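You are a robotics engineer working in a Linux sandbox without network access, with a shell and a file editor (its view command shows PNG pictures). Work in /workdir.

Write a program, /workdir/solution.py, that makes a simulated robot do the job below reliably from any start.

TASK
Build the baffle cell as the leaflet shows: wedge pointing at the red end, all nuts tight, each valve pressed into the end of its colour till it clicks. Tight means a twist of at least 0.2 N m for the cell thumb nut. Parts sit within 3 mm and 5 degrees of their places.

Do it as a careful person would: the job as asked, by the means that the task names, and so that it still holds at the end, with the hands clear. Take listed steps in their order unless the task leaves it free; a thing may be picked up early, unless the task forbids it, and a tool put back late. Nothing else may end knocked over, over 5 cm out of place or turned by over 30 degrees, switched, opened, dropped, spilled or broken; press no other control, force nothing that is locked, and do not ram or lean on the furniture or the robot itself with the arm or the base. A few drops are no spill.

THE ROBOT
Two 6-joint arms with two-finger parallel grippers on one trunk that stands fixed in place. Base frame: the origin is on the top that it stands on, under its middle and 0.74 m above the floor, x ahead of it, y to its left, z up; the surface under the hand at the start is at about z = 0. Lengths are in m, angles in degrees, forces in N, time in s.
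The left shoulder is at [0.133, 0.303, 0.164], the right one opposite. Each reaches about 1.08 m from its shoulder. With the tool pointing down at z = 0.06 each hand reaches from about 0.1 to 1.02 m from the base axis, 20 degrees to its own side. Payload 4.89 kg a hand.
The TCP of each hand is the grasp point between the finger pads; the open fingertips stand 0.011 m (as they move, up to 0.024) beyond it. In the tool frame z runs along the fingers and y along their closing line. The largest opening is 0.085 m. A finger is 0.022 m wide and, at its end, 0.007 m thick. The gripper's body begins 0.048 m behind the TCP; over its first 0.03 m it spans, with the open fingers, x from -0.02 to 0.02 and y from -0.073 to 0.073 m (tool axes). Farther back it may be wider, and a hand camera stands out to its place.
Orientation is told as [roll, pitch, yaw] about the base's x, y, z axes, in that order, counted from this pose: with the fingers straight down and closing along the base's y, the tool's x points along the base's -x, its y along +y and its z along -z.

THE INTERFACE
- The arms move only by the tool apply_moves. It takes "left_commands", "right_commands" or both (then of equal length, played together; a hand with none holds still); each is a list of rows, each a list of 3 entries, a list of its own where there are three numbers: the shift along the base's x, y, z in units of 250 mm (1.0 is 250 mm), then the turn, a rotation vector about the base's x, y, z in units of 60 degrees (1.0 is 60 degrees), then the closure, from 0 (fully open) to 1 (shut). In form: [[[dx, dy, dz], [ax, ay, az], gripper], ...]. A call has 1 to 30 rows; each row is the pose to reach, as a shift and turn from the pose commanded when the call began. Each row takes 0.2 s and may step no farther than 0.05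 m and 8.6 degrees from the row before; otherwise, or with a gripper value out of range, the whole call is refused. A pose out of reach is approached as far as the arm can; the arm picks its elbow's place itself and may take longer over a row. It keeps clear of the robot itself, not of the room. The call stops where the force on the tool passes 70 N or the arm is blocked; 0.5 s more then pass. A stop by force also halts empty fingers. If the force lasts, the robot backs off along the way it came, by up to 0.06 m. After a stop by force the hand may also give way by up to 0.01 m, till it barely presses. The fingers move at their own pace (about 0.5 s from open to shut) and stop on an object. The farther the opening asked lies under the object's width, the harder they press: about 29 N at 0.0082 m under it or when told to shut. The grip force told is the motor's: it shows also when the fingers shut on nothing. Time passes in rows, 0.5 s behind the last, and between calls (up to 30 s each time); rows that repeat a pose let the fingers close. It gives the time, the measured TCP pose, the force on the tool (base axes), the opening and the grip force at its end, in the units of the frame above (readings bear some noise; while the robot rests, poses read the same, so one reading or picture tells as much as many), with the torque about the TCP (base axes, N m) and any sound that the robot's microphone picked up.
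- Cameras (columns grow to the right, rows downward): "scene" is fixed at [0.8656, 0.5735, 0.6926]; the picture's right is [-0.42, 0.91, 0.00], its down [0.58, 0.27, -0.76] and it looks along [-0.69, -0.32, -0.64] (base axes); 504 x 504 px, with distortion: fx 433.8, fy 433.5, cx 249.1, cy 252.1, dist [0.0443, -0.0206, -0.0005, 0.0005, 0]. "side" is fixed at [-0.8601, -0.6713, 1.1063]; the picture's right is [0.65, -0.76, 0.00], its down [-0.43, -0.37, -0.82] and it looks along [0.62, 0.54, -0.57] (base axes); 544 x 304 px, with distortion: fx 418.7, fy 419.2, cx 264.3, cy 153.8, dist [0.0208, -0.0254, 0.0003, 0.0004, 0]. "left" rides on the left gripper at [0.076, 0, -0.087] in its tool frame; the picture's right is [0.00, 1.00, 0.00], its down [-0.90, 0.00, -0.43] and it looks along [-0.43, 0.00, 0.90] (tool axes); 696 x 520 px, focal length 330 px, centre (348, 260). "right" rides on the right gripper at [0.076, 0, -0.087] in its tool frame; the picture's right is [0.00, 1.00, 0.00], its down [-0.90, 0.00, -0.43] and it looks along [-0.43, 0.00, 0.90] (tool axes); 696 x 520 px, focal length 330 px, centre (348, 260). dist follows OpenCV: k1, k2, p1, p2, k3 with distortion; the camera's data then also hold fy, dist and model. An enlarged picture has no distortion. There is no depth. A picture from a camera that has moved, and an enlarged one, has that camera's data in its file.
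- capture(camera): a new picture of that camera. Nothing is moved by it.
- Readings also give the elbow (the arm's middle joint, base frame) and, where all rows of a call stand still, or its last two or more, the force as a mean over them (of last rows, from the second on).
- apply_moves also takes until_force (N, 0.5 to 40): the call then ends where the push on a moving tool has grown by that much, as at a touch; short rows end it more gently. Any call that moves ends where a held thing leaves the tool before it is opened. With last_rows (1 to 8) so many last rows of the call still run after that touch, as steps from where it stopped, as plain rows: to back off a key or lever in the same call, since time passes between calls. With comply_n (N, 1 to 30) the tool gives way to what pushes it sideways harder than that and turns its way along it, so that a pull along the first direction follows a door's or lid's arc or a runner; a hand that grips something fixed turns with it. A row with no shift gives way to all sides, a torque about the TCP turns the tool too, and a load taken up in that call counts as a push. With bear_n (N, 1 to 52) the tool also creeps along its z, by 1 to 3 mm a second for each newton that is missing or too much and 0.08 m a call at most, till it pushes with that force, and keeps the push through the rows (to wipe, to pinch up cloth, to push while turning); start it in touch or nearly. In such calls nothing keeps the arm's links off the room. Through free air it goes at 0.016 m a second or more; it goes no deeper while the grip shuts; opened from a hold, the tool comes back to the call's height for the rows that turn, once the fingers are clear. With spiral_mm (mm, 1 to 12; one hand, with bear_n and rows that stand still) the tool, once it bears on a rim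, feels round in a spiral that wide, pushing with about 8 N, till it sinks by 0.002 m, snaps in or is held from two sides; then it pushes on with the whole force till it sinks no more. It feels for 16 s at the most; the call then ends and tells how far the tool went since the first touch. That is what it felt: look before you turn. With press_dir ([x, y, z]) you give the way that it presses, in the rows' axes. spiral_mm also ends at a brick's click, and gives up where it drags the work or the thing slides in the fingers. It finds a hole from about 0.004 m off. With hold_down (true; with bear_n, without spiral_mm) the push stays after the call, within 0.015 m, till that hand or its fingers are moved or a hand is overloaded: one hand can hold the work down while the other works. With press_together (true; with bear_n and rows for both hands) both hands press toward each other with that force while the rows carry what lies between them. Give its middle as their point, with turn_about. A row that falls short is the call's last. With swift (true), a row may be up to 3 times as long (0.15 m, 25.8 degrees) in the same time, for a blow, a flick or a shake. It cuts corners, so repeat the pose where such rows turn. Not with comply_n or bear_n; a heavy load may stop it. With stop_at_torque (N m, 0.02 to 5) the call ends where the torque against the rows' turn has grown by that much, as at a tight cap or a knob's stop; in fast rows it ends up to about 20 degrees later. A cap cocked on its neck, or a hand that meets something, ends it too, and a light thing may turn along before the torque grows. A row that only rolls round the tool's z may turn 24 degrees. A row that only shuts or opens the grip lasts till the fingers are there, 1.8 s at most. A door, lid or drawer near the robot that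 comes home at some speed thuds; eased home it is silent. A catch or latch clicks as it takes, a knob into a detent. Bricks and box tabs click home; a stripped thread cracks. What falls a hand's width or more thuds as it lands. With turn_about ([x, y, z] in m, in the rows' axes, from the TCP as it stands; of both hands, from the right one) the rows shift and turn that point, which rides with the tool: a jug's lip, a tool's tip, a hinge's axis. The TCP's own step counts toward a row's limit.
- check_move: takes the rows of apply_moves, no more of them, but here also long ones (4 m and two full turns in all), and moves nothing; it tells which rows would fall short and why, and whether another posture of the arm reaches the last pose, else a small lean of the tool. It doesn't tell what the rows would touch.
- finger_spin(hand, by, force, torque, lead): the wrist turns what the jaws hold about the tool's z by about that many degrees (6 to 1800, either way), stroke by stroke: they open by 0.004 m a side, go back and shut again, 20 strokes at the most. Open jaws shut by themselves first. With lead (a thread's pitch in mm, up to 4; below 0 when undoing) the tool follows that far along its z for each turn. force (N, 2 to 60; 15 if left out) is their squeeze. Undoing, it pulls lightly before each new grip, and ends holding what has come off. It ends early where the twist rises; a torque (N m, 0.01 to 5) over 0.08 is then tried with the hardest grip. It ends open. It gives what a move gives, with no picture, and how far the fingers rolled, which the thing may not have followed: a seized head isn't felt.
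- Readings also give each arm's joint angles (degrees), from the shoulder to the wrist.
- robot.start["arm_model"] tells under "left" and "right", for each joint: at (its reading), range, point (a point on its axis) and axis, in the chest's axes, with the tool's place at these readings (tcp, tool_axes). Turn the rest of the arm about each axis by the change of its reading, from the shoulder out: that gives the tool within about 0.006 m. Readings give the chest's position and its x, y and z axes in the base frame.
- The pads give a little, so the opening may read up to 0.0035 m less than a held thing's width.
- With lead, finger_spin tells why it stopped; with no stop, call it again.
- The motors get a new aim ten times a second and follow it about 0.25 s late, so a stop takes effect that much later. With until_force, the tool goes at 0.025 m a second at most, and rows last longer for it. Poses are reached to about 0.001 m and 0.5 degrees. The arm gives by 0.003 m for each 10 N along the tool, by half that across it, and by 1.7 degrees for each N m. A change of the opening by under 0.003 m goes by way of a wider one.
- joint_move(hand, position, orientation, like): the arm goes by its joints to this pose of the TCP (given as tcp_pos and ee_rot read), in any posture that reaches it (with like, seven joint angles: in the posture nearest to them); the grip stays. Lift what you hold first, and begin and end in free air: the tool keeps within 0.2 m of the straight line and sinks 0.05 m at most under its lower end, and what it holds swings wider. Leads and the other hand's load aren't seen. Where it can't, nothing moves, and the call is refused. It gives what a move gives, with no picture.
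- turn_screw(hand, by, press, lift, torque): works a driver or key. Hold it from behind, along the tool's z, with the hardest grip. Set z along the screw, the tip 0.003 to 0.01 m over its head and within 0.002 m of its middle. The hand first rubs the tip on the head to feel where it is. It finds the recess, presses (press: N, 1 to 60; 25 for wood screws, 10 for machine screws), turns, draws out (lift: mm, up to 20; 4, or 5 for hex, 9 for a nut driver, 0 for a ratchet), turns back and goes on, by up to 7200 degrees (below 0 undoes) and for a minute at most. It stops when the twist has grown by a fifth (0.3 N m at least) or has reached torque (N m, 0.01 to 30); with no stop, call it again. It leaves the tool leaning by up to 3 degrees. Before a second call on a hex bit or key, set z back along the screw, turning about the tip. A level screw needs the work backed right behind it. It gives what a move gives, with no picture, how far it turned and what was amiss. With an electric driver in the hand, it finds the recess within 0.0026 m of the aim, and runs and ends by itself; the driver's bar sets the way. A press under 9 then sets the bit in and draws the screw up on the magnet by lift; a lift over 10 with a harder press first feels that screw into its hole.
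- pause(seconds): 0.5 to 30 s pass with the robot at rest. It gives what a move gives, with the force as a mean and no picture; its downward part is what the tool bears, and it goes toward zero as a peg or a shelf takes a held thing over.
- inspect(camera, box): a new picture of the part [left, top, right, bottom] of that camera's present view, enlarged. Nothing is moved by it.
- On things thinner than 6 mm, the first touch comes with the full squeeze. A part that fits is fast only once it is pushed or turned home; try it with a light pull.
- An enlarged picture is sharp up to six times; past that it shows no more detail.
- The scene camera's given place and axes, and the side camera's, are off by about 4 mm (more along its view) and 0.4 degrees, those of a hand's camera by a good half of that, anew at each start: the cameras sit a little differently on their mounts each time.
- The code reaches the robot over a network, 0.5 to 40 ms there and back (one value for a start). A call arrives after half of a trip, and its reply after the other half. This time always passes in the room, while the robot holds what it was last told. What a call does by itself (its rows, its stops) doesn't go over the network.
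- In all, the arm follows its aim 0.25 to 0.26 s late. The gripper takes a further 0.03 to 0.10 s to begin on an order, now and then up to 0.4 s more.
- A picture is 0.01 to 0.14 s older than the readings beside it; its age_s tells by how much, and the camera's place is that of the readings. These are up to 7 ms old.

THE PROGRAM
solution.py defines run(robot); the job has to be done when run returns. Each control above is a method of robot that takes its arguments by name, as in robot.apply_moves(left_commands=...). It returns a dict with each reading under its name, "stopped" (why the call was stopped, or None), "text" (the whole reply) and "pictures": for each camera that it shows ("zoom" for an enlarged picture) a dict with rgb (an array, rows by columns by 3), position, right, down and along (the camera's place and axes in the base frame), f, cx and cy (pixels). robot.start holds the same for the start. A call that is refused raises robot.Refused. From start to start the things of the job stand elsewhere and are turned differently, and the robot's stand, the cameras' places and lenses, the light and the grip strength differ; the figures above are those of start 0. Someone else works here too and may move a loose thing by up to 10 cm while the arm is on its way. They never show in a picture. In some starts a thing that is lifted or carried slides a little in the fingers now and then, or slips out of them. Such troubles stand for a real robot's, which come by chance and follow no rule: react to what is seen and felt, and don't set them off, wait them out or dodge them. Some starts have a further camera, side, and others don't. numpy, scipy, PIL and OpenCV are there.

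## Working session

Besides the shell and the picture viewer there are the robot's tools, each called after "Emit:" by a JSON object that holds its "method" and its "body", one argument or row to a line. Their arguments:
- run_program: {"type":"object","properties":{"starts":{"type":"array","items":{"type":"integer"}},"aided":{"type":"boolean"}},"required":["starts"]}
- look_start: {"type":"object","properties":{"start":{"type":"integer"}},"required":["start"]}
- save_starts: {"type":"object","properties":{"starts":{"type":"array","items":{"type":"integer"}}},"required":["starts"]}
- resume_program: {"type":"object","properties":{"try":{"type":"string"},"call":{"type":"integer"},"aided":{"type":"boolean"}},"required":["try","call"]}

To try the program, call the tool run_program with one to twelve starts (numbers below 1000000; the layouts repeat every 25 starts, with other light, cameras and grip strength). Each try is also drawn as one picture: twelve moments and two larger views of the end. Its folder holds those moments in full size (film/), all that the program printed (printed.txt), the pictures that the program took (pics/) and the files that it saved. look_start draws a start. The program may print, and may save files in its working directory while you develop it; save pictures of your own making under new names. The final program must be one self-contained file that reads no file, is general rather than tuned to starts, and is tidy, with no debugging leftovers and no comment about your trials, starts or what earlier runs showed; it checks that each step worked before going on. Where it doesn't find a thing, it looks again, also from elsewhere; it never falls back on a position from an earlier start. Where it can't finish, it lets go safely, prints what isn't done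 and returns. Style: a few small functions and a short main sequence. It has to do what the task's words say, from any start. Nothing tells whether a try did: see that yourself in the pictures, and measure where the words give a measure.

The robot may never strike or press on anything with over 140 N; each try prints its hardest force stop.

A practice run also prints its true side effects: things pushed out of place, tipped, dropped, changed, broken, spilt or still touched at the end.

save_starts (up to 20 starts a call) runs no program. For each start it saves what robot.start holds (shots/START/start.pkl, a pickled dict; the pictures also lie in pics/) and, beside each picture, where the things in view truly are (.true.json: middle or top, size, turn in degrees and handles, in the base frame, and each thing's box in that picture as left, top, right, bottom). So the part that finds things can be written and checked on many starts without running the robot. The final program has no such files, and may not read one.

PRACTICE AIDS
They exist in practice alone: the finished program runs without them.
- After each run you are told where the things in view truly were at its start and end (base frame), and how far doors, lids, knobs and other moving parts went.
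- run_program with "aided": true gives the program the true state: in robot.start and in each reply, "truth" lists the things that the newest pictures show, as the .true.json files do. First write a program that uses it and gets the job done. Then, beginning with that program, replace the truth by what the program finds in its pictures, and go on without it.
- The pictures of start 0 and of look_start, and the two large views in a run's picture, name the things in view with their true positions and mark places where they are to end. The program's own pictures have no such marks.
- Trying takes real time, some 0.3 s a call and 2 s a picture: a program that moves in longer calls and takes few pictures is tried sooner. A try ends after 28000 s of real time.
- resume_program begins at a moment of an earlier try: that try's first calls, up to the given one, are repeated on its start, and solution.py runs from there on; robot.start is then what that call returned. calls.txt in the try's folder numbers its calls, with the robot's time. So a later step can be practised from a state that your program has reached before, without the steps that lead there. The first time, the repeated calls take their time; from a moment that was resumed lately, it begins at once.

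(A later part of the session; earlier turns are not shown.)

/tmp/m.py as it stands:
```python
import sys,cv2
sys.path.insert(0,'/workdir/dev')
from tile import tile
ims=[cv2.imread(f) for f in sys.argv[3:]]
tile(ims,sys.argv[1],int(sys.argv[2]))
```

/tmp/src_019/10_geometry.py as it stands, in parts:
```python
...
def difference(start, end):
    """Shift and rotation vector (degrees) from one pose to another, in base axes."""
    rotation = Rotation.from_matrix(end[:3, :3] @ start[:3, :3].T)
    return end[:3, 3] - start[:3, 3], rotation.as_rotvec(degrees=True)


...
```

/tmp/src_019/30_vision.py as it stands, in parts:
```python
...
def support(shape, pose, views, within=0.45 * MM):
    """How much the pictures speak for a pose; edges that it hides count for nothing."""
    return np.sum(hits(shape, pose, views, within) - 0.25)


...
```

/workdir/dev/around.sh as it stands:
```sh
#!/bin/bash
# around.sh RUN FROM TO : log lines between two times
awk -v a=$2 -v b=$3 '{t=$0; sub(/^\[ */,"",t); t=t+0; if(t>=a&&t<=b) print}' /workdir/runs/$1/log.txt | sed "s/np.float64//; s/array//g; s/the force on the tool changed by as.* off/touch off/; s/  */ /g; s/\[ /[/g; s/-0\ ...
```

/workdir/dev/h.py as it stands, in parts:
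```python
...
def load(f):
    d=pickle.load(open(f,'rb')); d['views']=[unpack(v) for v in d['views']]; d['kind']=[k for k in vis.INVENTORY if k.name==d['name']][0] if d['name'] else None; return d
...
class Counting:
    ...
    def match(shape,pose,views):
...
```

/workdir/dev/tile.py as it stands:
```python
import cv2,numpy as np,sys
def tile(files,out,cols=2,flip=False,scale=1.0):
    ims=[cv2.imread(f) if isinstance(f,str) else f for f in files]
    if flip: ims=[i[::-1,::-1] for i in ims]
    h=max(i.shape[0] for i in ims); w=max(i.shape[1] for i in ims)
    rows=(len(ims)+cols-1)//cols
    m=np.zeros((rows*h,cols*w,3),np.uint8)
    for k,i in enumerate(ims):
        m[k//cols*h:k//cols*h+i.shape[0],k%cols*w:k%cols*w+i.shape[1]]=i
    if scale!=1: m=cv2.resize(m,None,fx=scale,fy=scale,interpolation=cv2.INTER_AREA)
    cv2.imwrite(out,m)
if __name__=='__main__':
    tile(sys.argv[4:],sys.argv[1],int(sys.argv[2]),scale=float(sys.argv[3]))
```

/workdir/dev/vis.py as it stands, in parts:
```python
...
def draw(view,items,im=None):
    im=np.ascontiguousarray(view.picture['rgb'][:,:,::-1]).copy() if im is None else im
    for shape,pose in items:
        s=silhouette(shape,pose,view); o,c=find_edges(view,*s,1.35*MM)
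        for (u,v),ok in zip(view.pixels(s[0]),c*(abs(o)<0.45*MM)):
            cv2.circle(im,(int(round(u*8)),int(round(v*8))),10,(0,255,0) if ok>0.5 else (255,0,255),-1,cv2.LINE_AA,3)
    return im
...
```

```bash
cd /workdir; dev/around.sh 020_start143 395 650 165 | grep -v "until_force': 6\|until_force': 10}.*None"; echo; dev/around.sh 020_start131 480 645 165| grep -v "until_force': 6\|until_force': 10}.*None"
```

```text
[395.1 #238] choose bar baffle ('left', (11.5), ([0 , 0 , 25.5]), ([180., -0., 0])) 0.3
[398.5 #240] o028 confirm bar baffle left 1.0 [159.5 -182.9 0 ] [0 0 121.7] moved [-0.1 -0.2 0 ] [0 0 0]
[406.5 #245] o029 confirm bar baffle left 0.99 [159.7 -182.6 0 ] [0 0 121.6] moved [0.2 0.3 0 ] [0 0 0]
[417.8 #252] o030 confirm cell base left 0.85 [305.6 100.4 0 ] [0 0 -90] moved [0.1 0.2 0 ] [0 0 0]
[417.8 #253] o031 look_in_hand bar baffle left 0.99 [0.2 0.1 25.5] [179.8 0 -0.3] moved [0 0.5 0 ] [0 0 -0.1]
[425.0 #257] play {'until_force': 5} 5 (left hand): touch off [0 -0.6 2.4] F [-1.0, -0.6, -0.2] w 0.032
[425.0 #257] lower True -0.1
[436.4 #268] o032 examine cell base left 0.86 [305.3 100.3 0 ] [0 0 -90] moved [-0.3 -0.1 0 ] [0 0 0]
[443.5 #274] o033 examine bar baffle left 0.91 [305.5 48. 12.7] [0 0 89.9] moved [0.2 -0.3 -0.3] [0 0 -0.1]
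[443.5 #274] sits bar baffle True [-0.3 -0.2 -0.3] [0 0 -0.1]
[443.5 #274] ===== fit_part spacer strip
[453.2 #280] o034 examine spacer strip left 1.0 [276.3 359.3 0 ] [0 0 63.6] moved [-1.7 -0.7 0 ] [0 0 0.6]
[462.9 #285] choose spacer strip ('right', (7.8), ([-27. , 0 , 26.2]), ([0., 180., 0])) 0.4
[470.3 #288] o035 confirm spacer strip right 0.99 [277. 358.9 0 ] [0 0 63.6] moved [0.7 -0.3 0 ] [0 0 0]
[478.6 #293] o036 confirm spacer strip right 0.98 [277.2 359.2 0 ] [0 0 63.6] moved [0.2 0.3 0 ] [0 0 0]
[489.3 #300] o037 confirm cell base right 0.93 [305.8 100.2 0 ] [0 0 -89.9] moved [0.5 -0.1 0 ] [0 0 0.1]
[489.3 #301] o038 look_in_hand spacer strip right 0.72 [-27.4 -0.2 26. ] [0.4 -179.7 0.1] moved [-0.1 0.7 0 ] [0 0.2 0.4]
[498.2 #305] play {'until_force': 5} 16 (right hand): touch off [0.2 -0.1 2.5] F [0.0, -0.1, 0.1] w 0.0222
[498.2 #305] lower True -0.0
[509.2 #316] o039 examine cell base right 0.86 [305.9 99.9 0 ] [0 0 -90] moved [0.1 -0.3 0 ] [0 0 -0.1]
[516.1 #322] o040 examine spacer strip right 0.77 [338.5 99.4 12.9] [0 0 90.2] moved [-0.5 -0.5 -0.1] [0 0 0.2]
[516.1 #322] sits spacer strip True [-0.5 0.5 -0.1] [0 0 0.2]
[516.1 #322] ===== fit_part spacer strip
[524.9 #328] o041 examine spacer strip right 0.92 [56.4 251.8 0 ] [0 0 100.5] moved [0.4 2.8 0 ] [0 0 -1.5]
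[526.5 #330] choose spacer strip ('right', (8.6), ([-27. , 0 , 26.2]), ([0., 180., 0])) 0.1
[531.3 #332] o042 confirm spacer strip right 0.9 [56.3 251.8 0 ] [0 0 100.5] moved [-0.1 -0.1 0 ] [0 0 0]
[539.2 #337] o043 confirm spacer strip right 0.92 [56.6 252.2 0 ] [0 0 100.5] moved [0.3 0.5 0 ] [0 0 0]
[548.2 #344] o044 confirm cell base right 0.69 [306.3 100.3 0 ] [0 0 -90] moved [0.4 0.4 0 ] [0 0 0.1]
[548.2 #345] o045 look_in_hand spacer strip right 0.88 [-25. 1.5 35.3] [-4.2 -161.6 1. ] moved [2.3 0.1 9.1] [-0.4 18.3 -2.9]
[554.8 #349] play {'until_force': 5} 4 (right hand): touch off [-0.4 -0.2 39.4] F [-3.3, -1.0, 0.6] w 0.0238
[567.9 #350] play {'bear_n': 8, 'press_dir': [0, 0, -1], 'spiral_mm': 3} 4 (right hand): it sank and bears again, or is held fro off [-0.7 2. -36. ] F [0.7, -0.2, -0
[569.0 #351] play {'until_force': 10} 3 (right hand): touch off [-0.3 -0.1 7.2] F [-0.2, -1.0, 0.3] w 0.023
[570.5 #352] play {'until_force': 16} 5 (right hand): touch off [-0.2 0 9. ] F [-0.2, 0.1, 0.1] w 0.023
[572.0 #353] play {'until_force': 24} 5 (right hand): touch off [0.5 -0.3 12.3] F [1.3, -1.1, 2.3] w 0.0225
[572.0 #353] lower False 4.2
[583.5 #362] o046 examine cell base right 0.73 [312.6 101.1 0 ] [0 0 -93.1] moved [6.3 0.7 0 ] [0 0 -3.1]
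[588.8 #366] o047 confirm cell base right 0.89 [312.7 101.4 0 ] [0 0 -93.1] moved [0.1 0.3 0 ] [0 0 0]
[588.8 #367] o048 look_in_hand spacer strip right 0.57 [-25.1 0.5 36.1] [-1.1 -157.3 1.8] moved [-0.1 -1. 0.8] [-0.1 4.4 2.2]
[597.7 #371] play {'until_force': 5} 16 (right hand): touch off [0.1 0.3 5.5] F [-0.2, -0.3, 0.2] w 0.0225
[598.9 #372] play {'until_force': 10} 3 (right hand): touch off [0 -0.2 7.2] F [-0.2, -0.8, 1.7] w 0.0225
[600.3 #373] play {'until_force': 16} 4 (right hand): touch off [0 -0.1 9. ] F [-0.5, -1.0, 2.1] w 0.0225
[601.8 #374] play {'until_force': 24} 5 (right hand): touch off [0.3 0.2 11.5] F [0.0, 0.5, 1.1] w 0.0217
[601.8 #374] lower False 3.4
[613.5 #383] o049 examine cell base right 0.65 [312.5 100.5 0 ] [0 0 -93.] moved [-0.1 -0.9 0 ] [0 0 0]
[618.7 #387] o050 confirm cell base right 0.84 [312.7 100.9 0 ] [0 0 -93.] moved [0.1 0.4 0 ] [0 0 0]
[618.7 #388] o051 look_in_hand spacer strip right 0.58 [-25.2 0.1 36.1] [-0.2 -157.5 1.9] moved [-0.1 -0.4 0 ] [0 -0.2 0.6]
[625.2 #392] play {'until_force': 5} 4 (right hand): touch off [0.1 0.3 37. ] F [0.2, 0.4, -0.8] w 0.0217
[628.4 #393] play {'until_force': 10} 13 (right hand): touch off [-0.1 -0.2 7.5] F [0.7, 0.7, 0.8] w 0.0217
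[629.8 #394] play {'until_force': 16} 4 (right hand): touch off [0.2 0 9.5] F [-1.2, 0.4, 2.0] w 0.0217
[631.4 #395] play {'until_force': 24} 5 (right hand): touch off [0 -0.3 11.6] F [0.1, -0.4, 3.6] w 0.0217
[631.4 #395] lower False 3.6
[643.0 #404] o052 examine cell base right 0.71 [312.6 100.8 0 ] [0 0 -93.] moved [-0.1 -0.1 0 ] [0 0 0]
[643.0 #404] Setback: the spacer strip does not go into its place.
[643.0 #404] Setback: there is no place to put the spacer strip down.
[643.0 #404] Setback: there is no place to put the spacer strip down.
[643.0 #404] Setback: there is no place to put the spacer strip down.
[643.0 #404] Setback: there is no place to put the spacer strip down.
[643.0 #404] Setback: there is no place to put the spacer strip down.
[643.0 #404] Stopped: the spacer strip could not be fitted. Not done: spacer strip, window, thumb nut, thumb nut, thumb nut, thumb nut, red valve, blue valve.

[482.9 #340] o046 confirm cell base right 0.94 [300.9 104.5 0 ] [0 0 -90.8] moved [0.1 0.1 0 ] [0 0 0]
[482.9 #341] o047 look_in_hand spacer strip right 0.68 [-26.9 0 26.3] [0.1 -179.9 0 ] moved [0.3 0.2 0 ] [0 -0.3 -0.1]
[491.6 #345] play {'until_force': 5} 16 (right hand): touch off [0 0.6 4.4] F [0.8, 0.4, -0.3] w 0.0219
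[492.9 #346] play {'until_force': 10} 4 (right hand): touch off [0 0 5.9] F [-0.3, -0.5, -0.2] w 0.0219
[494.2 #347] play {'until_force': 16} 4 (right hand): touch off [0 0 7.8] F [-1.6, 0.1, 0.3] w 0.0219
[495.7 #348] play {'until_force': 24} 5 (right hand): touch off [0 0 10.1] F [-0.6, -0.8, 3.4] w 0.0219
[495.7 #348] lower False 1.9
[507.1 #357] o048 examine cell base right 0.77 [300.8 104.5 0 ] [0 0 -90.8] moved [-0.1 0 0 ] [0 0 0]
[512.2 #361] o049 confirm cell base right 0.99 [300.7 104.4 0 ] [0 0 -90.8] moved [-0.1 0 0 ] [0 0 0]
[512.2 #362] o050 look_in_hand spacer strip right 0.73 [-26.9 0 26.3] [0 179.9 0 ] moved [0 0 0] [0 -0.2 0 ]
[520.9 #366] play {'until_force': 5} 16 (right hand): touch off [0.5 0.3 3.6] F [0.1, -0.5, 0.5] w 0.0219
[520.9 #366] lower True 1.4
[532.0 #377] o051 examine cell base right 0.91 [300.9 104.5 0 ] [0 0 -90.8] moved [0.2 0 0 ] [0 0 0]
[538.9 #383] o052 examine spacer strip right 0.55 [268.7 104.6 17.2] [1.7 -4.8 88.9] moved [0.8 -0.3 4.2] [4.1 -2. -0.3]
[538.9 #383] sits spacer strip False [-0.3 -0.8 4.2] [-2. -4.2 -0.3]
[540.5 #385] choose spacer strip ('right', (6.6), ([-27. , 0 , 26.2]), ([0., 180., 0])) 0.2
[542.2 #387] o053 confirm spacer strip right 0.75 [268.5 105.8 17.2] [1.7 -4.8 89.2] moved [-0.2 1.2 0 ] [0 0 0.3]
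[550.3 #392] o054 confirm spacer strip right 0.82 [268.8 106. 17.2] [1.7 -4.8 88.9] moved [0.3 0.2 0 ] [0 0 -0.3]
[557.3 #399] o055 confirm cell base right 0.98 [300.9 104.3 0 ] [0 0 -90.8] moved [0 -0.1 0 ] [0 0 0]
[557.3 #400] o056 look_in_hand spacer strip right 0.69 [-26.4 -0.4 26. ] [0.7 -179.7 -0.3] moved [-0.1 -0.3 0 ] [0 0.4 -0.2]
[565.9 #404] play {'until_force': 5} 16 (right hand): touch off [-0.1 -1. 5.2] F [0.6, 2.5, 0.3] w 0.0218
[567.1 #405] play {'until_force': 10} 3 (right hand): touch off [0 0 7.] F [0.4, 0.9, -0.9] w 0.0218
[568.3 #406] play {'until_force': 16} 4 (right hand): touch off [0 0 8.6] F [0.2, 0.6, 0.6] w 0.0218
[569.8 #407] play {'until_force': 24} 5 (right hand): touch off [0.4 0.4 11. ] F [-1.0, -0.3, 2.5] w 0.0218
[569.8 #407] lower False 2.8
[581.3 #416] o057 examine cell base right 0.74 [300.7 104.5 0 ] [0 0 -90.7] moved [-0.2 0.2 0 ] [0 0 0]
[586.6 #420] o058 confirm cell base right 0.98 [300.6 104.4 0 ] [0 0 -90.7] moved [-0.1 -0.1 0 ] [0 0 0]
[586.6 #421] o059 look_in_hand spacer strip right 0.67 [-26. -0.1 26. ] [-0.1 180 0.3] moved [0.4 0.2 0 ] [0 -0.4 -0.4]
[595.3 #425] play {'until_force': 5} 16 (right hand): touch off [0.5 0.4 4.6] F [0.0, -0.5, -0.5] w 0.0218
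[596.5 #426] play {'until_force': 10} 3 (right hand): touch off [-0.1 -0.1 6.2] F [-0.5, -0.1, 0.3] w 0.0218
[597.7 #427] play {'until_force': 16} 4 (right hand): touch off [0 0.1 8.1] F [-1.6, 0.2, 1.8] w 0.0218
[599.1 #428] play {'until_force': 24} 4 (right hand): touch off [0 -0.1 10.4] F [1.2, 0.5, 0.2] w 0.0218
[599.1 #428] lower False 2.2
[610.6 #437] o060 examine cell base right 0.75 [300.6 104.4 0 ] [0 0 -90.7] moved [0 0 0] [0 0 0]
[615.9 #441] o061 confirm cell base right 0.95 [300.7 104.5 0 ] [0 0 -90.7] moved [0 0.1 0 ] [0 0 0]
[615.9 #442] o062 look_in_hand spacer strip right 0.71 [-26.1 0 26.1] [-0.1 179.8 0.3] moved [0 0.1 0 ] [0 -0.1 0 ]
[624.6 #446] play {'until_force': 5} 16 (right hand): touch off [0.4 0.7 4.9] F [-0.8, 0.6, -1.0] w 0.0218
[625.8 #447] play {'until_force': 10} 3 (right hand): touch off [0.4 0 5.7] F [-0.4, -0.4, 0.0] w 0.0218
[627.1 #448] play {'until_force': 16} 4 (right hand): touch off [0 0.1 7.4] F [0.1, -0.1, 1.9] w 0.0218
[628.6 #449] play {'until_force': 24} 5 (right hand): touch off [0 0 9.8] F [-0.4, -0.1, 0.4] w 0.0218
[628.6 #449] lower False 1.6
[640.2 #458] o063 examine cell base right 0.74 [300.7 104.4 0 ] [0 0 -90.7] moved [0 -0.1 0 ] [0 0 0]
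[640.2 #458] Setback: the spacer strip does not go into its place.
```

```bash
cd /workdir/runs; python3 /tmp/m.py /tmp/a.jpg 2 020_start143/o045_look_in_hand.jpg 020_start143/o048_look_in_hand.jpg 020_start131/o052_examine.jpg; python3 - <<'E'
import cv2,numpy as np
a=np.hstack([cv2.imread('020_start143/o045_look_in_hand.jpg'),cv2.imread('020_start143/o048_look_in_hand.jpg')]); b=cv2.imread('020_start131/o052_examine.jpg')
cv2.imwrite('/tmp/a.jpg',np.vstack([a,b]))
E
../dev/around.sh 020_start131 640 900 165| grep -v "until_force': 6\|until_force': 10}.*None\|confirm\|valve"
```

```text
[640.2 #458] o063 examine cell base right 0.74 [300.7 104.4 0 ] [0 0 -90.7] moved [0 -0.1 0 ] [0 0 0]
[640.2 #458] Setback: the spacer strip does not go into its place.
[650.1 #463] o064 look_in_hand spacer strip right 0.82 [-26. 0 26.1] [-0.1 179.7 0.3] moved [0 0 0] [0 -0.1 0 ]
[655.4 #465] play {'until_force': 4} None off [0.4 -0.6 0.4] F [0.0, -0.7, -0.6] w 0.0218
[656.6 #466] play {'until_force': 3} 4 (right hand): touch off [0.6 -0.1 4.4] F [-0.4, 0.5, -0.6] w 0.0218
[708.2 #491] o065 things 13.6 [('cell base', 302, 105, 0), ('leaflet', 509, 81, 0), ('spacer strip', 239, 303, 0), ('thumb nut', 389, -102, 0), ('thumb nut', 224, -7
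[729.7 #499] o066 examine cell base left 0.85 [300.7 103.7 0 ] [0 0 -90.8] moved [-1.3 -1.3 0 ] [0 0 1.2]
[764.9 #517] o069 examine spacer strip left 0.99 [241.1 303.6 0 ] [0 0 0] moved [2.1 0.6 0 ] [0 0 0]
[772.5 #521] choose spacer strip ('right', (7.7), ([-27. , 0 , 26.2]), ([0., 180., 0])) 0.4
[801.4 #537] o073 look_in_hand spacer strip right 0.65 [-27.3 0.2 25.5] [0.2 179.9 0.2] moved [0.1 -0.2 0 ] [0 0.1 -0.2]
[810.1 #541] play {'until_force': 5} 16 (right hand): touch off [-0.7 -0.2 2.6] F [0.2, -1.0, 0.5] w 0.0219
[810.1 #541] lower True 0.0
[820.9 #552] o074 examine cell base right 0.92 [301. 104.5 0 ] [0 0 -90.7] moved [0.1 0.3 0 ] [0 0 0]
[827.4 #558] o075 examine spacer strip right 0.75 [267.4 104. 13.1] [0 0 89.2] moved [-0.6 -0.9 0.1] [0 0 0]
[827.4 #558] sits spacer strip True [-0.9 0.6 0.1] [0 0 0]
[827.4 #558] ===== fit_part window
[835.6 #564] o076 examine window right 1.0 [414.4 370.6 0 ] [0 0 91.8] moved [-1.6 -1.4 0 ] [0 0 -1.2]
[838.2 #566] choose window ('right', (11.8), ([0 , 0 , 37.2]), ([46.6, 173.9, 0 ])) 1.2
[858.9 #581] o080 look_in_hand window right 0.76 [-0.1 0 36.6] [46.4 173.9 0.2] moved [0.2 0.1 0 ] [0 -0.1 0 ]
[867.1 #585] play {'until_force': 5} 13 (right hand): touch off [0.2 0.4 2.3] F [0.2, -1.3, -1.8] w 0.0217
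[867.1 #585] lower True -0.2
[878.2 #596] o081 examine cell base right 0.76 [300.8 104.3 0 ] [0 0 -90.7] moved [-0.1 -0.1 0 ] [0 0 0]
[884.5 #602] o082 examine window right 0.93 [301.5 104.9 22.8] [0 0 88.9] moved [0.7 0.6 -0.2] [0 0 -0.3]
[884.5 #602] sits window True [0.6 -0.7 -0.2] [0 0 -0.3]
[884.5 #602] ===== fit_part thumb nut
[891.8 #608] o083 examine thumb nut right 0.94 [224. -74.4 0 ] [0 0 -0.1] moved [0 0.6 0 ] [0 0 -0.1]
[894.5 #610] choose thumb nut ('right', (11.9), ([0 , 0 , 27.9]), ([68.9, -166.3, 0 ])) 1.3
```

View /tmp/a.jpg

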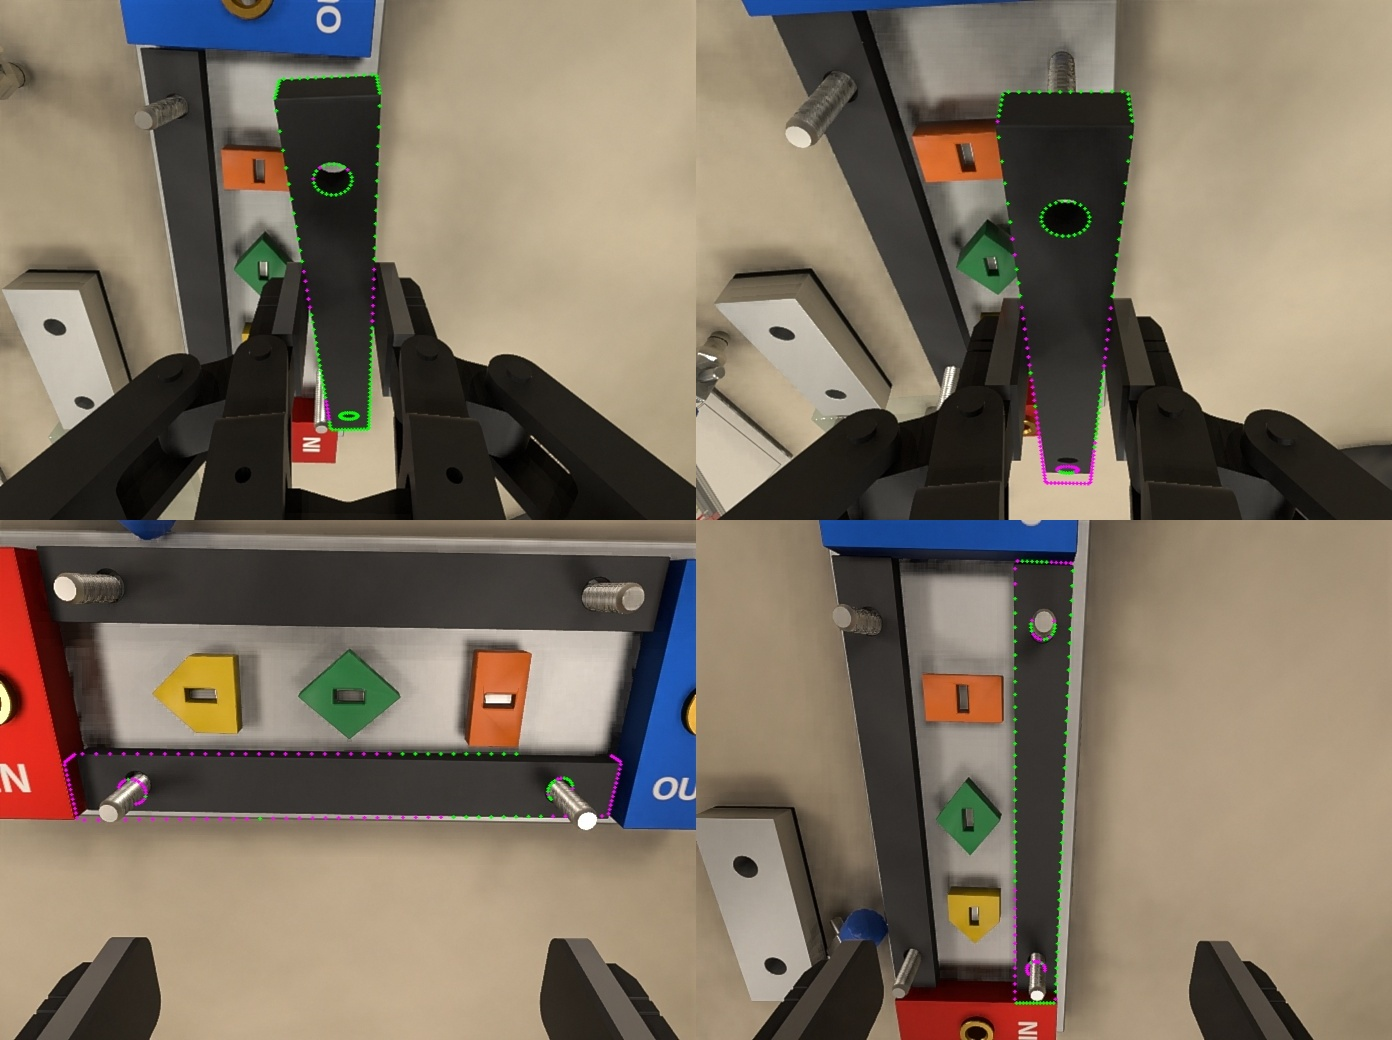

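```bash
cd /workdir; F="until_force': 6\|until_force': 10}.*None\|valve\|cell base"; dev/around.sh 020_start130 340 500 165 | grep -v "$F"; echo ...; dev/around.sh 020_start130 590 640 165 | grep -v "$F"; echo ...; dev/around.sh 020_start130 740 930 165 | grep -v "$F\|force': 16\|force': 10\|force': 24"; echo ...;  dev/around.sh 020_start130 1130 1190 165 | grep -v "$F"; echo; echo 145; dev/around.sh 020_start145 460 580 165 | grep -v "$F"; echo 128;  dev/around.sh 020_start128 600 630 165 | grep -v "$F"; dev/around.sh 020_start128 690 850 165 | grep -v "$F"
```

```text
[357.1 #220] o026 examine bar baffle right 0.96 [292.9 261.1 13.1] [0 0 93.9] moved [0.5 -0.5 0.1] [0 0 -0.2]
[357.1 #220] sits bar baffle True [-0.5 -0.5 0.1] [0 0 -0.2]
[357.1 #220] ===== fit_part spacer strip
[363.9 #222] Setback: the spacer strip is not where it was.
[467.1 #272] o031 examine spacer strip left 0.46 [137.1 587. 0 ] [0 0 97.6] moved [0.1 -1. 0 ] [0 0 1.6]
[468.9 #274] choose spacer strip ('left', (3.7), ([-9.9, 0 , 26.9]), ([-0., -135., 0])) 0.4
[475.7 #276] o032 confirm spacer strip left 0.58 [136.6 586.9 0 ] [0 0 97.6] moved [-0.5 -0.1 0 ] [0 0 0]
[483.9 #281] o033 confirm spacer strip left 0.45 [136.6 586.9 0 ] [0 0 97.6] moved [0.1 0 0 ] [0 0 0]
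[495.3 #289] o035 look_in_hand spacer strip left 0.37 [-26.3 -0.1 11.6] [-1.6 134.8 0.6] moved [-0.6 -0.1 0 ] [0 -0.2 1.3]
[495.3 #289] o036 look_in_hand spacer strip left 0.43 [-25.7 -0.1 13.5] [-1.7 133.7 0.7] moved [0.1 -0.1 1.9] [0 -1.3 1.4]
[495.3 #289] Setback: the spacer strip sits badly in the hand.
...
[623.4 #349] o043 examine spacer strip left 0.97 [358.3 112.1 0 ] [0 0 0.1] moved [-0.7 1.1 0 ] [0 0 0.1]
[625.2 #351] choose spacer strip ('left', (8.0), ([-27. , 0 , 26.2]), ([0., 180., 0])) 0.2
[628.8 #353] o044 confirm spacer strip left 0.98 [358.5 112.1 0 ] [0 0 0.1] moved [0.2 0.1 0 ] [0 0 0]
[636.3 #357] Setback: the fingers met something beside the spacer strip.
...
[745.9 #408] o049 examine spacer strip left 0.98 [401.8 85.7 0 ] [0 0 -0.2] moved [0.8 1.7 0 ] [0 0 -0.2]
[747.6 #410] choose spacer strip ('left', (7.2), ([27. , 0 , 26.2]), ([180., -0., 0])) 0.3
[753.1 #412] o050 confirm spacer strip left 0.97 [401.8 85.5 0 ] [0 0 -0.2] moved [0 -0.2 0 ] [0 0 0]
[761.3 #417] o051 confirm spacer strip left 0.97 [401.6 85.5 0 ] [0 0 -0.3] moved [-0.2 -0.1 0 ] [0 0 -0.1]
[778.3 #426] o053 look_in_hand spacer strip left 0.71 [-27.9 0.3 26.3] [-179.9 0.3 0.1] moved [0 -0.6 0 ] [0 0.1 -0.3]
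[787.3 #430] play {'until_force': 5} 17 (left hand): touch off [0.3 -0.2 2.4] F [-1.2, -0.2, 1.6] w 0.022
[787.3 #430] lower True -0.1
[805.6 #447] o055 examine spacer strip left 0.59 [322.4 316. 17.6] [1.2 3.7 -85.5] moved [0.2 -0.3 4.6] [3.1 1.7 0.4]
[805.6 #447] sits spacer strip False [0.3 0.2 4.6] [-1.5 3.2 0.4]
[815.2 #452] choose spacer strip ('right', (6.1), ([27. , 0 , 26.2]), ([180., -0., 0])) 0.4
[822.9 #455] o056 confirm spacer strip right 0.63 [322.3 314.8 17.6] [1.2 3.7 -85.7] moved [-0.1 -1.2 0 ] [0 0 -0.2]
[831.0 #460] o057 confirm spacer strip right 0.85 [322.3 315.8 17.6] [1.2 3.7 -85.7] moved [0 1. 0] [0 0 -0.1]
[837.9 #468] o059 look_in_hand spacer strip right 0.75 [-28.1 0.2 26.6] [179.8 0 -0.4] moved [-0.1 0.6 0 ] [0 0.2 0 ]
[846.7 #472] play {'until_force': 5} 16 (right hand): touch off [0.3 0.4 5.4] F [-0.8, -0.2, -0.6] w 0.0217
[851.4 #475] lower False 3.1
[869.3 #490] o062 look_in_hand spacer strip right 0.79 [-27.9 0.4 26.6] [179.8 -0.3 0.4] moved [0.2 0.2 0.1] [0 -0.5 -0.2]
[878.2 #494] play {'until_force': 5} 16 (right hand): touch off [0.2 -0.1 5.3] F [0.4, -0.2, -0.4] w 0.0217
[882.4 #497] lower False 3.0
[899.1 #511] o065 look_in_hand spacer strip right 0.71 [-27.9 0.3 26.6] [179.8 -0.4 1. ] moved [0 0 0] [0 -0.4 0 ]
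[907.9 #515] play {'until_force': 5} 16 (right hand): touch off [0.9 -0.5 4.6] F [0.0, 0.1, -0.1] w 0.0217
[912.5 #518] lower False 2.0
[925.5 #528] Setback: the spacer strip does not go into its place.
...
[1130.5 #647] o083 look_in_hand spacer strip left 0.86 [-25.3 0.1 35.1] [0.3 -164.9 -0.1] moved [0.1 1.3 -0.3] [0.2 0.1 0 ]
[1139.1 #651] play {'until_force': 5} 14 (left hand): touch off [-1. 0.6 7.7] F [1.0, -0.8, 0.2] w 0.0219
[1140.4 #652] play {'until_force': 10} 4 (left hand): touch off [0.1 -0.6 4.2] F [0.4, -0.4, 0.0] w 0.0219
[1140.4 #652] lower True 0.4
[1159.6 #669] o085 examine spacer strip left 0.64 [254.7 311.7 16.7] [-4.2 2.6 93.2] moved [-1.5 0.2 3.7] [-4.3 -1.1 -0.9]
[1159.6 #669] sits spacer strip False [0.3 1.5 3.7] [-0.8 4.4 -0.9]
[1167.3 #673] choose spacer strip ('right', (7.1), ([-27. , 0 , 26.2]), ([0., 180., 0])) 0.4
[1174.0 #675] o086 confirm spacer strip right 0.71 [254.8 310.4 16.7] [-4.2 2.6 94.1] moved [0.1 -1.3 0 ] [0 0 0.9]
[1182.1 #680] o087 confirm spacer strip right 0.55 [255.3 309.5 16.7] [-4.2 2.6 94.3] moved [0.5 -0.9 0 ] [0 0 0.2]
[1183.5 #681] Setback: the spacer strip is not in the hand.
[1184.8 #682] play {} 3 (right hand): the held thing left the tool; the comma off [4.2 -0.2 -4.2] F [0.4, -0.2, 0.0] w 0.0001

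145
[461.3 #271] o031 examine spacer strip left 0.98 [240.3 623.7 0 ] [0 0 79.4] moved [-1.7 -0.3 0 ] [0 0 1.4]
[463.1 #273] choose spacer strip ('left', (3.6), ([-9.9, 0 , 26.9]), ([-0., -135., 0])) 0.3
[467.1 #275] o032 confirm spacer strip left 0.99 [240.3 623.5 0 ] [0 0 79.4] moved [-0.1 -0.3 0 ] [0 0 0.1]
[475.4 #280] o033 confirm spacer strip left 0.93 [240.3 623.5 0 ] [0 0 79.4] moved [0 0 0] [0 0 0]
[490.4 #289] o035 look_in_hand spacer strip left 0.77 [-25.8 0.2 11.7] [0.8 134.8 -0.6] moved [0.1 -0.8 0 ] [0 0 -0.5]
[499.3 #293] play {'until_force': 5} 16 (left hand): touch off [0.6 -0.5 2.4] F [0.8, -0.3, 1.5] w 0.0221
[499.3 #293] lower True -0.1
[525.7 #311] o037 examine spacer strip left 0.78 [234.1 342.5 12.9] [0 0 -85.9] moved [0.5 -0.8 -0.1] [0 0 -0.2]
[525.7 #311] sits spacer strip True [0.8 0.4 -0.1] [0 0 -0.2]
[525.7 #311] ===== fit_part spacer strip
[534.2 #317] o038 examine spacer strip left 0.48 [127.5 603.8 0 ] [0 0 82.5] moved [-0.5 -5.2 0 ] [0 0 1.5]
[535.9 #319] choose spacer strip ('left', (4.5), ([-14.9, 0 , 28.4]), ([-0., -150., 0])) 0.2
[541.4 #321] o039 confirm spacer strip left 0.67 [127.4 602.3 0 ] [0 0 82.5] moved [-0.1 -1.5 0 ] [0 0 0]
[549.7 #326] o040 confirm spacer strip left 0.61 [127.3 602.4 0 ] [0 0 82.5] moved [-0.1 0 0 ] [0 0 0]
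[564.5 #335] o042 look_in_hand spacer strip left 0.21 [-27.2 0.3 16.8] [1.4 150.1 -0.3] moved [0.2 0.6 0 ] [0 0 -1.]
[564.5 #335] o043 look_in_hand spacer strip left 0.41 [-21.8 -0.1 14.8] [1. 146.8 -0.2] moved [5.6 0.2 -1.9] [0.1 -3.2 -0.8]
[564.5 #335] Setback: the spacer strip sits badly in the hand.
[573.6 #340] o044 look_in_hand spacer strip left 0.25 [-27.3 0.3 16.8] [1.3 150.1 -0.3] moved [0.1 0.5 0 ] [0 0 -1.]
[573.6 #340] o045 look_in_hand spacer strip left 0.44 [-22.3 -0.3 15.5] [-2.5 147.4 0.7] moved [5.1 0 -1.2] [0 -2.7 1.9]
[579.0 #342] play {'until_force': 4} None off [-1.3 0.7 0.7] F [-0.6, -0.5, 1.0] w 0.022
128
[603.3 #353] o044 confirm spacer strip left 0.85 [258.4 87.1 17.4] [0 0 -77.3] moved [0.8 -0.5 0 ] [0 0 0]
[611.4 #358] o045 confirm spacer strip left 0.94 [258.3 87.7 17.4] [0 0 -77.3] moved [-0.1 0.6 0 ] [0 0 0.1]
[618.3 #366] o047 look_in_hand spacer strip left 0.78 [-26.5 0.4 27.7] [0.2 179.2 0.5] moved [0.1 0.3 0.1] [0 -0.9 -0.1]
[626.8 #370] play {'until_force': 5} 15 (left hand): touch off [0.6 -0.2 8.2] F [-1.3, 0.6, 5.3] w 0.0
[626.8 #370] Setback: the spacer strip is not in the hand.
[627.9 #371] play {} 3 (left hand): the held thing left the tool; the comman off [0.1 0.4 -1.4] F [-0.3, 1.1, 1.1] w 0.0
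[738.0 #423] o052 examine spacer strip left 0.55 [260.4 87.9 12.6] [0 0 102.4] moved [0.4 -2.1 -0.4] [0 0 0.4]
[738.0 #423] sits spacer strip True [1. -0.8 -0.4] [0 0 0]
[738.0 #423] ===== fit_part spacer strip
[756.8 #432] o053 examine spacer strip right 0.99 [217.2 376.4 0 ] [0 0 122.3] moved [-0.8 1.4 0 ] [0 0 -0.7]
[758.3 #434] choose spacer strip ('right', (7.2), ([-27. , 0 , 26.2]), ([0., 180., 0])) 0.1
[760.9 #436] o054 confirm spacer strip right 0.99 [216.9 376.5 0 ] [0 0 122.3] moved [-0.3 0.1 0 ] [0 0 0]
[769.0 #441] o055 confirm spacer strip right 0.97 [216.8 376.7 0 ] [0 0 122.3] moved [-0.1 0.2 0 ] [0 0 0.1]
[784.1 #450] o057 look_in_hand spacer strip right 0.79 [-26.2 0.3 26.5] [0 -179.7 0.3] moved [-0.1 0.8 0 ] [0 0.2 0.2]
[793.3 #454] play {'until_force': 5} None off [-0.4 -0.3 3. ] F [1.2, -0.2, 2.9] w 0.0218
[793.3 #454] lower True 0.4
[811.5 #471] o059 examine spacer strip right 0.73 [322.8 100.7 15. ] [0 0 -77.5] moved [-1.1 -0.9 2. ] [0 0 0]
[811.5 #471] sits spacer strip True [0.6 -1.3 2. ] [0 0 0]
[811.5 #471] ===== fit_part window
[819.5 #477] o060 examine window right 0.97 [399. 401.2 0 ] [0 0 99.4] moved [1. 2.2 0 ] [0 0 0.4]
[822.4 #480] choose window ('right', (11.8), ([0 , 0 , 37.2]), ([68.9, 166.3, 0 ])) 1.6
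[828.5 #482] o061 confirm window right 1.0 [399.1 401.5 0 ] [0 0 99.4] moved [0 0.2 0 ] [0 0 0]
[836.6 #487] o062 confirm window right 0.76 [398.7 401.6 0 ] [0 0 99.4] moved [-0.4 0.1 0 ] [0 0 0]
[841.9 #490] Setback: the right arm has no free way to [0.29 0.09 0.11].
```

```bash
cd /workdir/dev; cat > t13.py <<'E'
from h import *
ims=[]
for f in ['020_start130/o055_examine','020_start130/o085_examine','020_start128/o052_examine']:
    d=load(f'../runs/{f}.pkl'); k=d['kind']; V=d['views']
    for reach,spread in ((0.0015,(1,1,1,1,1,1)),(0.002,LOOSE),(0.004,LOOSE),(0.008,LOOSE)):
        P=fit(k.shape,d['guess'],V,spread,reach); e=difference(d['guess'],P)
        print(f,reach,(e[0]/MM).round(1),e[1].round(1),round(match(k.shape,P,V),2),round(support(k.shape,P,V),1))
    ims+=[draw(v,[(k.shape,d['guess'])]) for v in V]
tile(ims[:4],'/tmp/a.jpg',2)
E
python3 t13.py
```

```text
020_start130/o055_examine 0.0015 [ 0.9 -0.6  0.7] [-0.1 -0.3 -0. ] 0.76 141.0
020_start130/o055_examine 0.002 [ 1.2 -0.7  0.5] [-0.  -2.5 -0. ] 0.73 129.7
020_start130/o055_examine 0.004 [ 1.2 -0.7  0.5] [-0.  -2.6 -0. ] 0.73 129.7
020_start130/o055_examine 0.008 [ 0.1 -0.3  4.6] [3.  2.2 0.4] 0.59 97.1
020_start130/o085_examine 0.0015 [-0.8 -0.  -0.1] [-0.2 -0.2 -0. ] 0.82 144.6
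020_start130/o085_examine 0.002 [-0.8 -0.1  0.1] [-0.2 -0.4 -0. ] 0.83 155.6
020_start130/o085_examine 0.004 [-0.8 -0.1  0.1] [-0.2 -0.4 -0. ] 0.83 156.3
020_start130/o085_examine 0.008 [-1.5  0.2  3.7] [-4.3 -1.1 -0.9] 0.64 106.2
020_start128/o052_examine 0.0015 [ 0.3 -1.5 -0.2] [-0.4 -0.3  0.6] 0.63 90.8
020_start128/o052_examine 0.002 [ 0.4 -1.9 -0.5] [-0.1 -1.3  0.5] 0.6 82.9
020_start128/o052_examine 0.004 [ 0.4 -1.9 -0.5] [-0.1 -1.3  0.5] 0.61 85.9
020_start128/o052_examine 0.008 [ 0.8 -3.3 -0.4] [ 0.3 -1.7  0.4] 0.64 114.8
```

View /tmp/a.jpg

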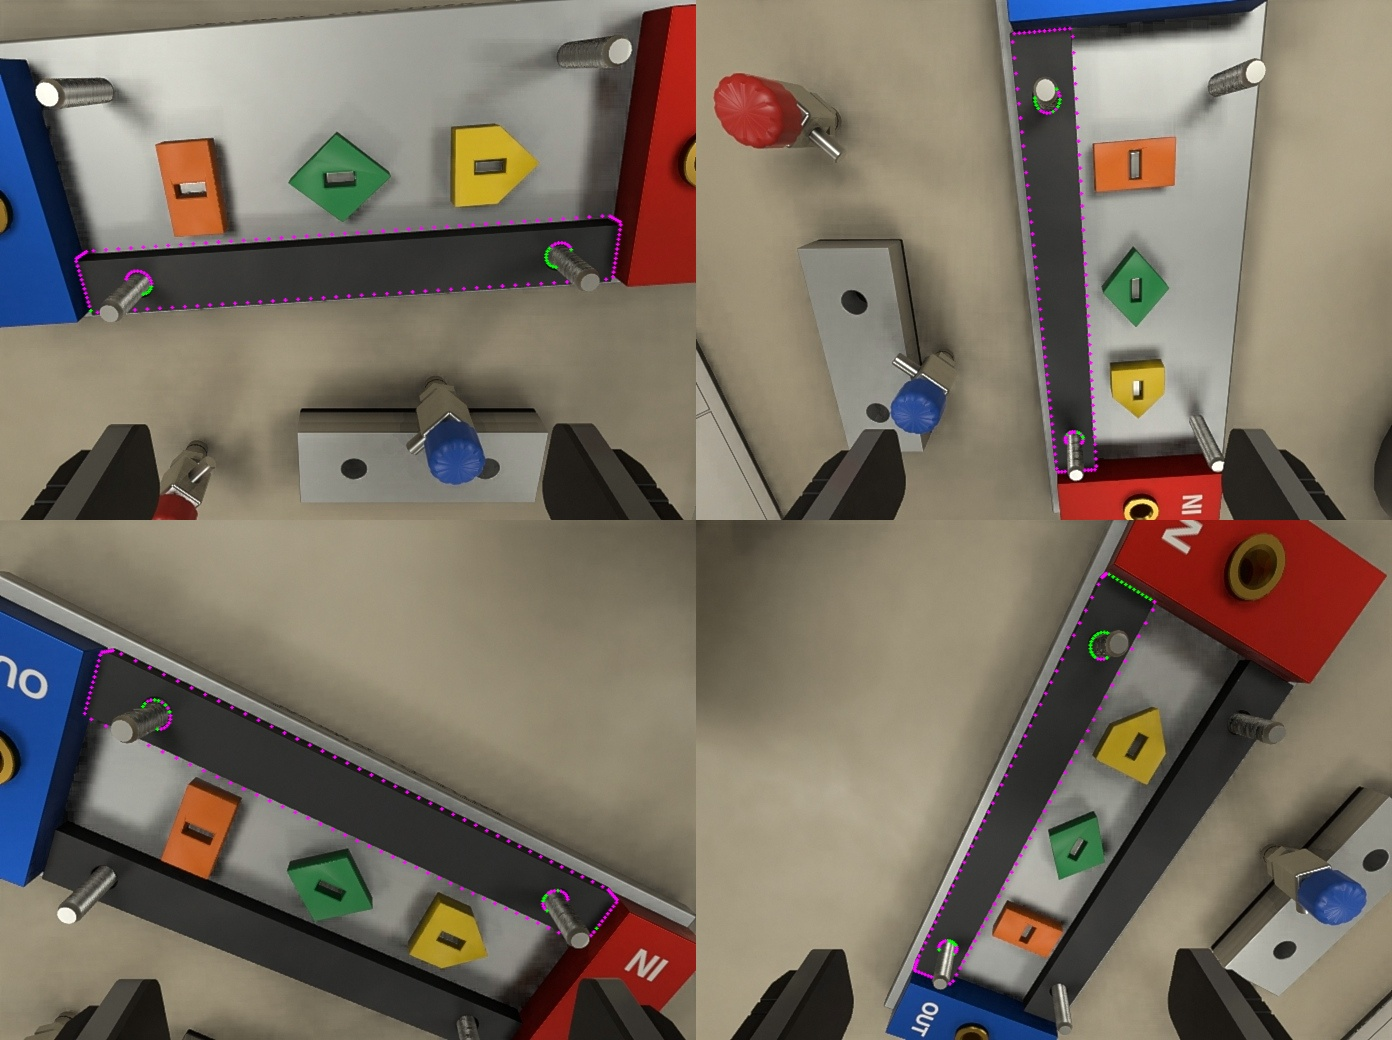

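```bash
cd /workdir; F="until_force': 6\|until_force': 10}.*None\|cell base"; dev/around.sh 020_start126 1600 1775 175 | grep -v "$F"; dev/around.sh 020_start126 2170 2420 175 | grep -v "$F"; echo; dev/around.sh 020_start132 1000 1032 175| grep -v "$F";  dev/around.sh 020_start132 1590 1760 175| grep -v "$F\|confirm"; cd runs; python3 /tmp/m.py /tmp/a.jpg 2 020_start143/o041_examine.jpg; python3 - <<'E'
import cv2,numpy as np
a=cv2.imread('020_start143/o041_examine.jpg'); b=np.hstack([cv2.imread('020_start143/o042_confirm.jpg'),cv2.imread('020_start143/o043_confirm.jpg')])
cv2.imwrite('/tmp/a.jpg',np.vstack([a,b]))
E
```

```text
[1600.6 #700] play {'until_force': 5} 4 (right hand): touch off [-0.4 -0.2 11.8] F [0.4, 0.0, 0.0] w 0.0209
[1602.8 #701] heard: snap
[1602.8 #701] play {'bear_n': 8, 'press_dir': [0, 0, -1], 'spiral_mm': 3} 4 (right hand): it sank and bears again, or is held fro off [0.5 -0.4 -9. ] F [-0.1, -0.6, 0.3] w 0.0
[1602.8 #701] lower True 0.3
[1622.1 #718] o102 examine red valve right 0.7 [231.2 171.5 23. ] [0 0 90.9] moved [0.2 -0.1 0 ] [0 0 2.5]
[1622.1 #718] sits red valve True [-0.1 -0.2 0 ] [0 0 2.5]
[1622.1 #718] ===== fit_part blue valve
[1634.9 #724] o103 examine blue valve right 0.66 [431. 355.2 5.9] [78.4 34.7 38.6] moved [6.8 8.6 -5. ] [-47.3 36.8 -2.4]
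[1634.9 #724] choose blue valve None 0.9
[1634.9 #724] detour blue valve
[1647.2 #726] choose blue valve ('right', (4.9), ([-5.3, 19.8, 56.8]), ([77.7, 101.3, -43.1])) 1.1
[1647.2 #726] detour to [380 291.7 0 ] [0 0 180] 6.3
[1650.2 #728] o104 confirm blue valve right 0.51 [430.7 354.9 5.9] [78.2 35.3 39.3] moved [-0.3 -0.3 0 ] [0 0 0.9]
[1658.3 #733] o105 confirm blue valve right 0.6 [431. 355.3 5.9] [78.5 34.2 38.1] moved [0.2 0.4 0 ] [0 0 -1.5]
[1670.0 #739] o106 look_in_hand blue valve right 0.61 [37.4 0.8 47.8] [-77.2 -102.3 44. ] moved [0.3 -0.1 0 ] [0 0.5 -0.3]
[1675.5 #741] play {'until_force': 4} None off [0.4 -0.2 0.3] F [0.4, 0.0, -0.7] w 0.0203
[1677.0 #742] play {'until_force': 3} 4 (right hand): touch off [0.2 -0.5 1.2] F [0.1, -0.1, 0.8] w 0.0203
[1689.9 #751] o107 examine blue valve right 0.71 [380.7 291. 0 ] [0 0 -179.6] moved [0.7 -0.4 0.7] [-0.1 -0.2 0.5]
[1695.3 #753] choose blue valve ('right', (11.1), ([0 , 0 , 68.2]), ([155.9, 90 , 0 ])) 1.4
[1701.0 #755] o108 confirm blue valve right 0.53 [380.5 290.6 0 ] [0 0 -179.8] moved [-0.1 -0.4 0 ] [0 0 -0.2]
[1709.2 #760] o109 confirm blue valve right 0.59 [380.3 290.6 0 ] [0 0 -179.7] moved [-0.2 0 0 ] [0 0 0.1]
[1721.3 #768] o111 look_in_hand blue valve right 0.58 [0.1 0.2 68.9] [155.9 89.6 0.2] moved [-0.2 0 0 ] [0 -0.3 -0.4]
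[1728.2 #772] play {'until_force': 5} 4 (right hand): touch off [-0.1 0.6 11.8] F [-0.1, -0.3, -0.5] w 0.0204
[1730.3 #773] heard: snap
[1730.3 #773] play {'bear_n': 8, 'press_dir': [0, 0, -1], 'spiral_mm': 3} 4 (right hand): it sank and bears again, or is held fro off [-0.6 -0.7 -9.4] F [-0.5, -0.6, 0.5] w 0.
[1730.3 #773] lower True -0.1
[1749.4 #790] o113 examine blue valve right 0.47 [235.8 408.5 22.1] [-2.2 3.6 48.4] moved [-2.1 -3.1 -0.9] [-4.1 1. -39.9]
[1749.4 #790] sits blue valve False [-3.2 2. -0.9] [0.9 4.1 -39.9]
[1755.6 #807] choose blue valve ('right', (10.3), ([-6.3, 0 , 67.4]), ([0., 165., 0])) 4.0
[1762.7 #809] o114 confirm blue valve right 0.45 [236.1 408.9 22.1] [-2.3 3.6 49.4] moved [0.3 0.4 0 ] [0 0 1.]
[1770.7 #814] o115 confirm blue valve right 0.38 [236.3 408.7 22.1] [-2.3 3.6 49.8] moved [0.2 -0.2 0 ] [0 0 0.4]
[1770.7 #814] Setback: the blue valve is not where it was.
[2178.4 #994] o131 examine blue valve right 0.16 [360.7 -296.3 10.3] [-102.7 49.3 -99.8] moved [-52.3 -2.3 50.3] [-102.7 49.3 -99.8]
[2189.1 #1000] o132 examine blue valve right 0.2 [360.7 -295.7 15.6] [-71.3 72.2 -67.5] moved [-52.3 -1.7 55.6] [-71.3 72.2 -67.5]
[2210.0 #1008] o133 examine blue valve left 0.15 [360.3 -300.8 11.2] [-89. 54.1 -87.4] moved [-52.7 -6.8 51.2] [-89. 54.1 -87.4]
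[2210.0 #1008] Setback: the blue valve is not where it was.
[2292.2 #1045] Setback: the blue valve is not where it was.
[2360.9 #1080] o138 examine blue valve left 0.23 [257.3 -380.2 31.7] [-59.5 -2.6 0.2] moved [0.3 -62.2 7.7] [-59.5 -2.6 0.2]
[2381.2 #1088] o139 examine blue valve right 0.15 [286.5 -301.1 31.9] [-49.3 -42.1 158.6] moved [29.5 16.9 7.9] [-49.3 -42.1 158.6]
[2390.4 #1094] o140 examine blue valve right 0.15 [285.9 -292.3 35.9] [30.2 -44.6 22.8] moved [28.9 25.7 11.9] [30.2 -44.6 22.8]
[2411.6 #1102] o141 examine blue valve left 0.17 [188. -322. 74.1] [-51.2 75.6 -52.2] moved [-69. -4. 50.1] [-51.2 75.6 -52.2]
[2411.6 #1102] Setback: the blue valve is not where it was.
[2411.6 #1102] Stopped: the blue valve could not be fitted. Not done: blue valve.

[1016.0 #509] o071 examine thumb nut left 0.81 [334.4 40.7 33.8] [0 0 -89.1] moved [0.1 0.4 -1.2] [0 0 0.1]
[1016.0 #509] sits thumb nut True [-0.4 0.1 -1.2] [0 0 0.1]
[1016.0 #509] ===== fit_part thumb nut
[1023.6 #515] o072 examine thumb nut left 0.91 [295.5 -116. 0 ] [0 0 -2.3] moved [-0.5 -2. 0 ] [0 0 -2.3]
[1027.1 #517] choose thumb nut ('left', (11.8), ([0 , 0 , 27.9]), ([68.9, 166.3, 0 ])) 2.0
[1030.0 #519] o073 confirm thumb nut left 0.0 [295.5 -116. 0 ] [0 0 -2.3] moved [0 0 0] [0 0 0]
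[1030.0 #519] Setback: the thumb nut is not where it was.
[1601.8 #705] spin 41.0 2 the twist at the wrist rose to the torque asked for [0.2654, 0.0406, 0.0635]
[1619.1 #721] o101 examine thumb nut left 0.84 [264.5 40.8 34.4] [0 0 -87.9] moved [0.1 0.1 -0.6] [0 0 0.9]
[1619.1 #721] sits thumb nut True [-0.1 0.1 -0.6] [0 0 0.9]
[1619.1 #721] ===== fit_part red valve
[1626.5 #727] o102 examine red valve left 0.68 [413.2 97. 7.6] [35.3 -80.1 24.7] moved [0 0.3 0.2] [1. -0.5 0.1]
[1634.5 #729] choose red valve ('left', (4.2), ([20.5, 0 , 56.8]), ([-0., -122., 0])) 1.7
[1660.4 #745] o106 look_in_hand red valve left 0.73 [-38.7 0.1 46.9] [0.4 122.1 0.1] moved [0 0 0] [0 0.1 -0.6]
[1667.8 #749] heard: snap
[1667.8 #749] play {'until_force': 5} 7 (left hand): touch off [0 0.2 2. ] F [0.5, -0.3, -0.2] w 0.021
[1667.8 #749] lower True -0.6
[1688.2 #766] o108 examine red valve left 0.66 [293.3 239.4 22.2] [0 0 -85.3] moved [0 -0.2 -0.8] [0 0 3.5]
[1688.2 #766] sits red valve True [0.2 0 -0.8] [0 0 3.5]
[1688.2 #766] ===== fit_part blue valve
[1699.5 #772] o109 examine blue valve left 0.63 [408.5 244.6 0 ] [0 0 -134.8] moved [0 -0.1 0 ] [0 0 -0.5]
[1705.5 #774] choose blue valve ('left', (11.3), ([0 , 0 , 68.2]), ([68.9, -166.3, 0 ])) 1.8
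[1730.9 #789] o113 look_in_hand blue valve left 0.65 [-0.8 -0.6 67.4] [-68.6 165.7 0.3] moved [-0.3 0.5 0 ] [0.1 -0.4 0.1]
[1738.1 #793] heard: snap
[1738.1 #793] play {'until_force': 5} 6 (left hand): touch off [-0.5 0.1 2.4] F [-1.5, -1.3, -2.8] w 0.0203
[1738.1 #793] lower True -0.1
[1757.7 #810] o115 examine blue valve left 0.59 [298. -0.6 22.7] [0 0 -88.7] moved [-0.1 0.1 -0.3] [0 0 0.1]
[1757.7 #810] sits blue valve True [-0.1 -0.1 -0.3] [0 0 0.1]
[1757.7 #810] The baffle cell is built.
```

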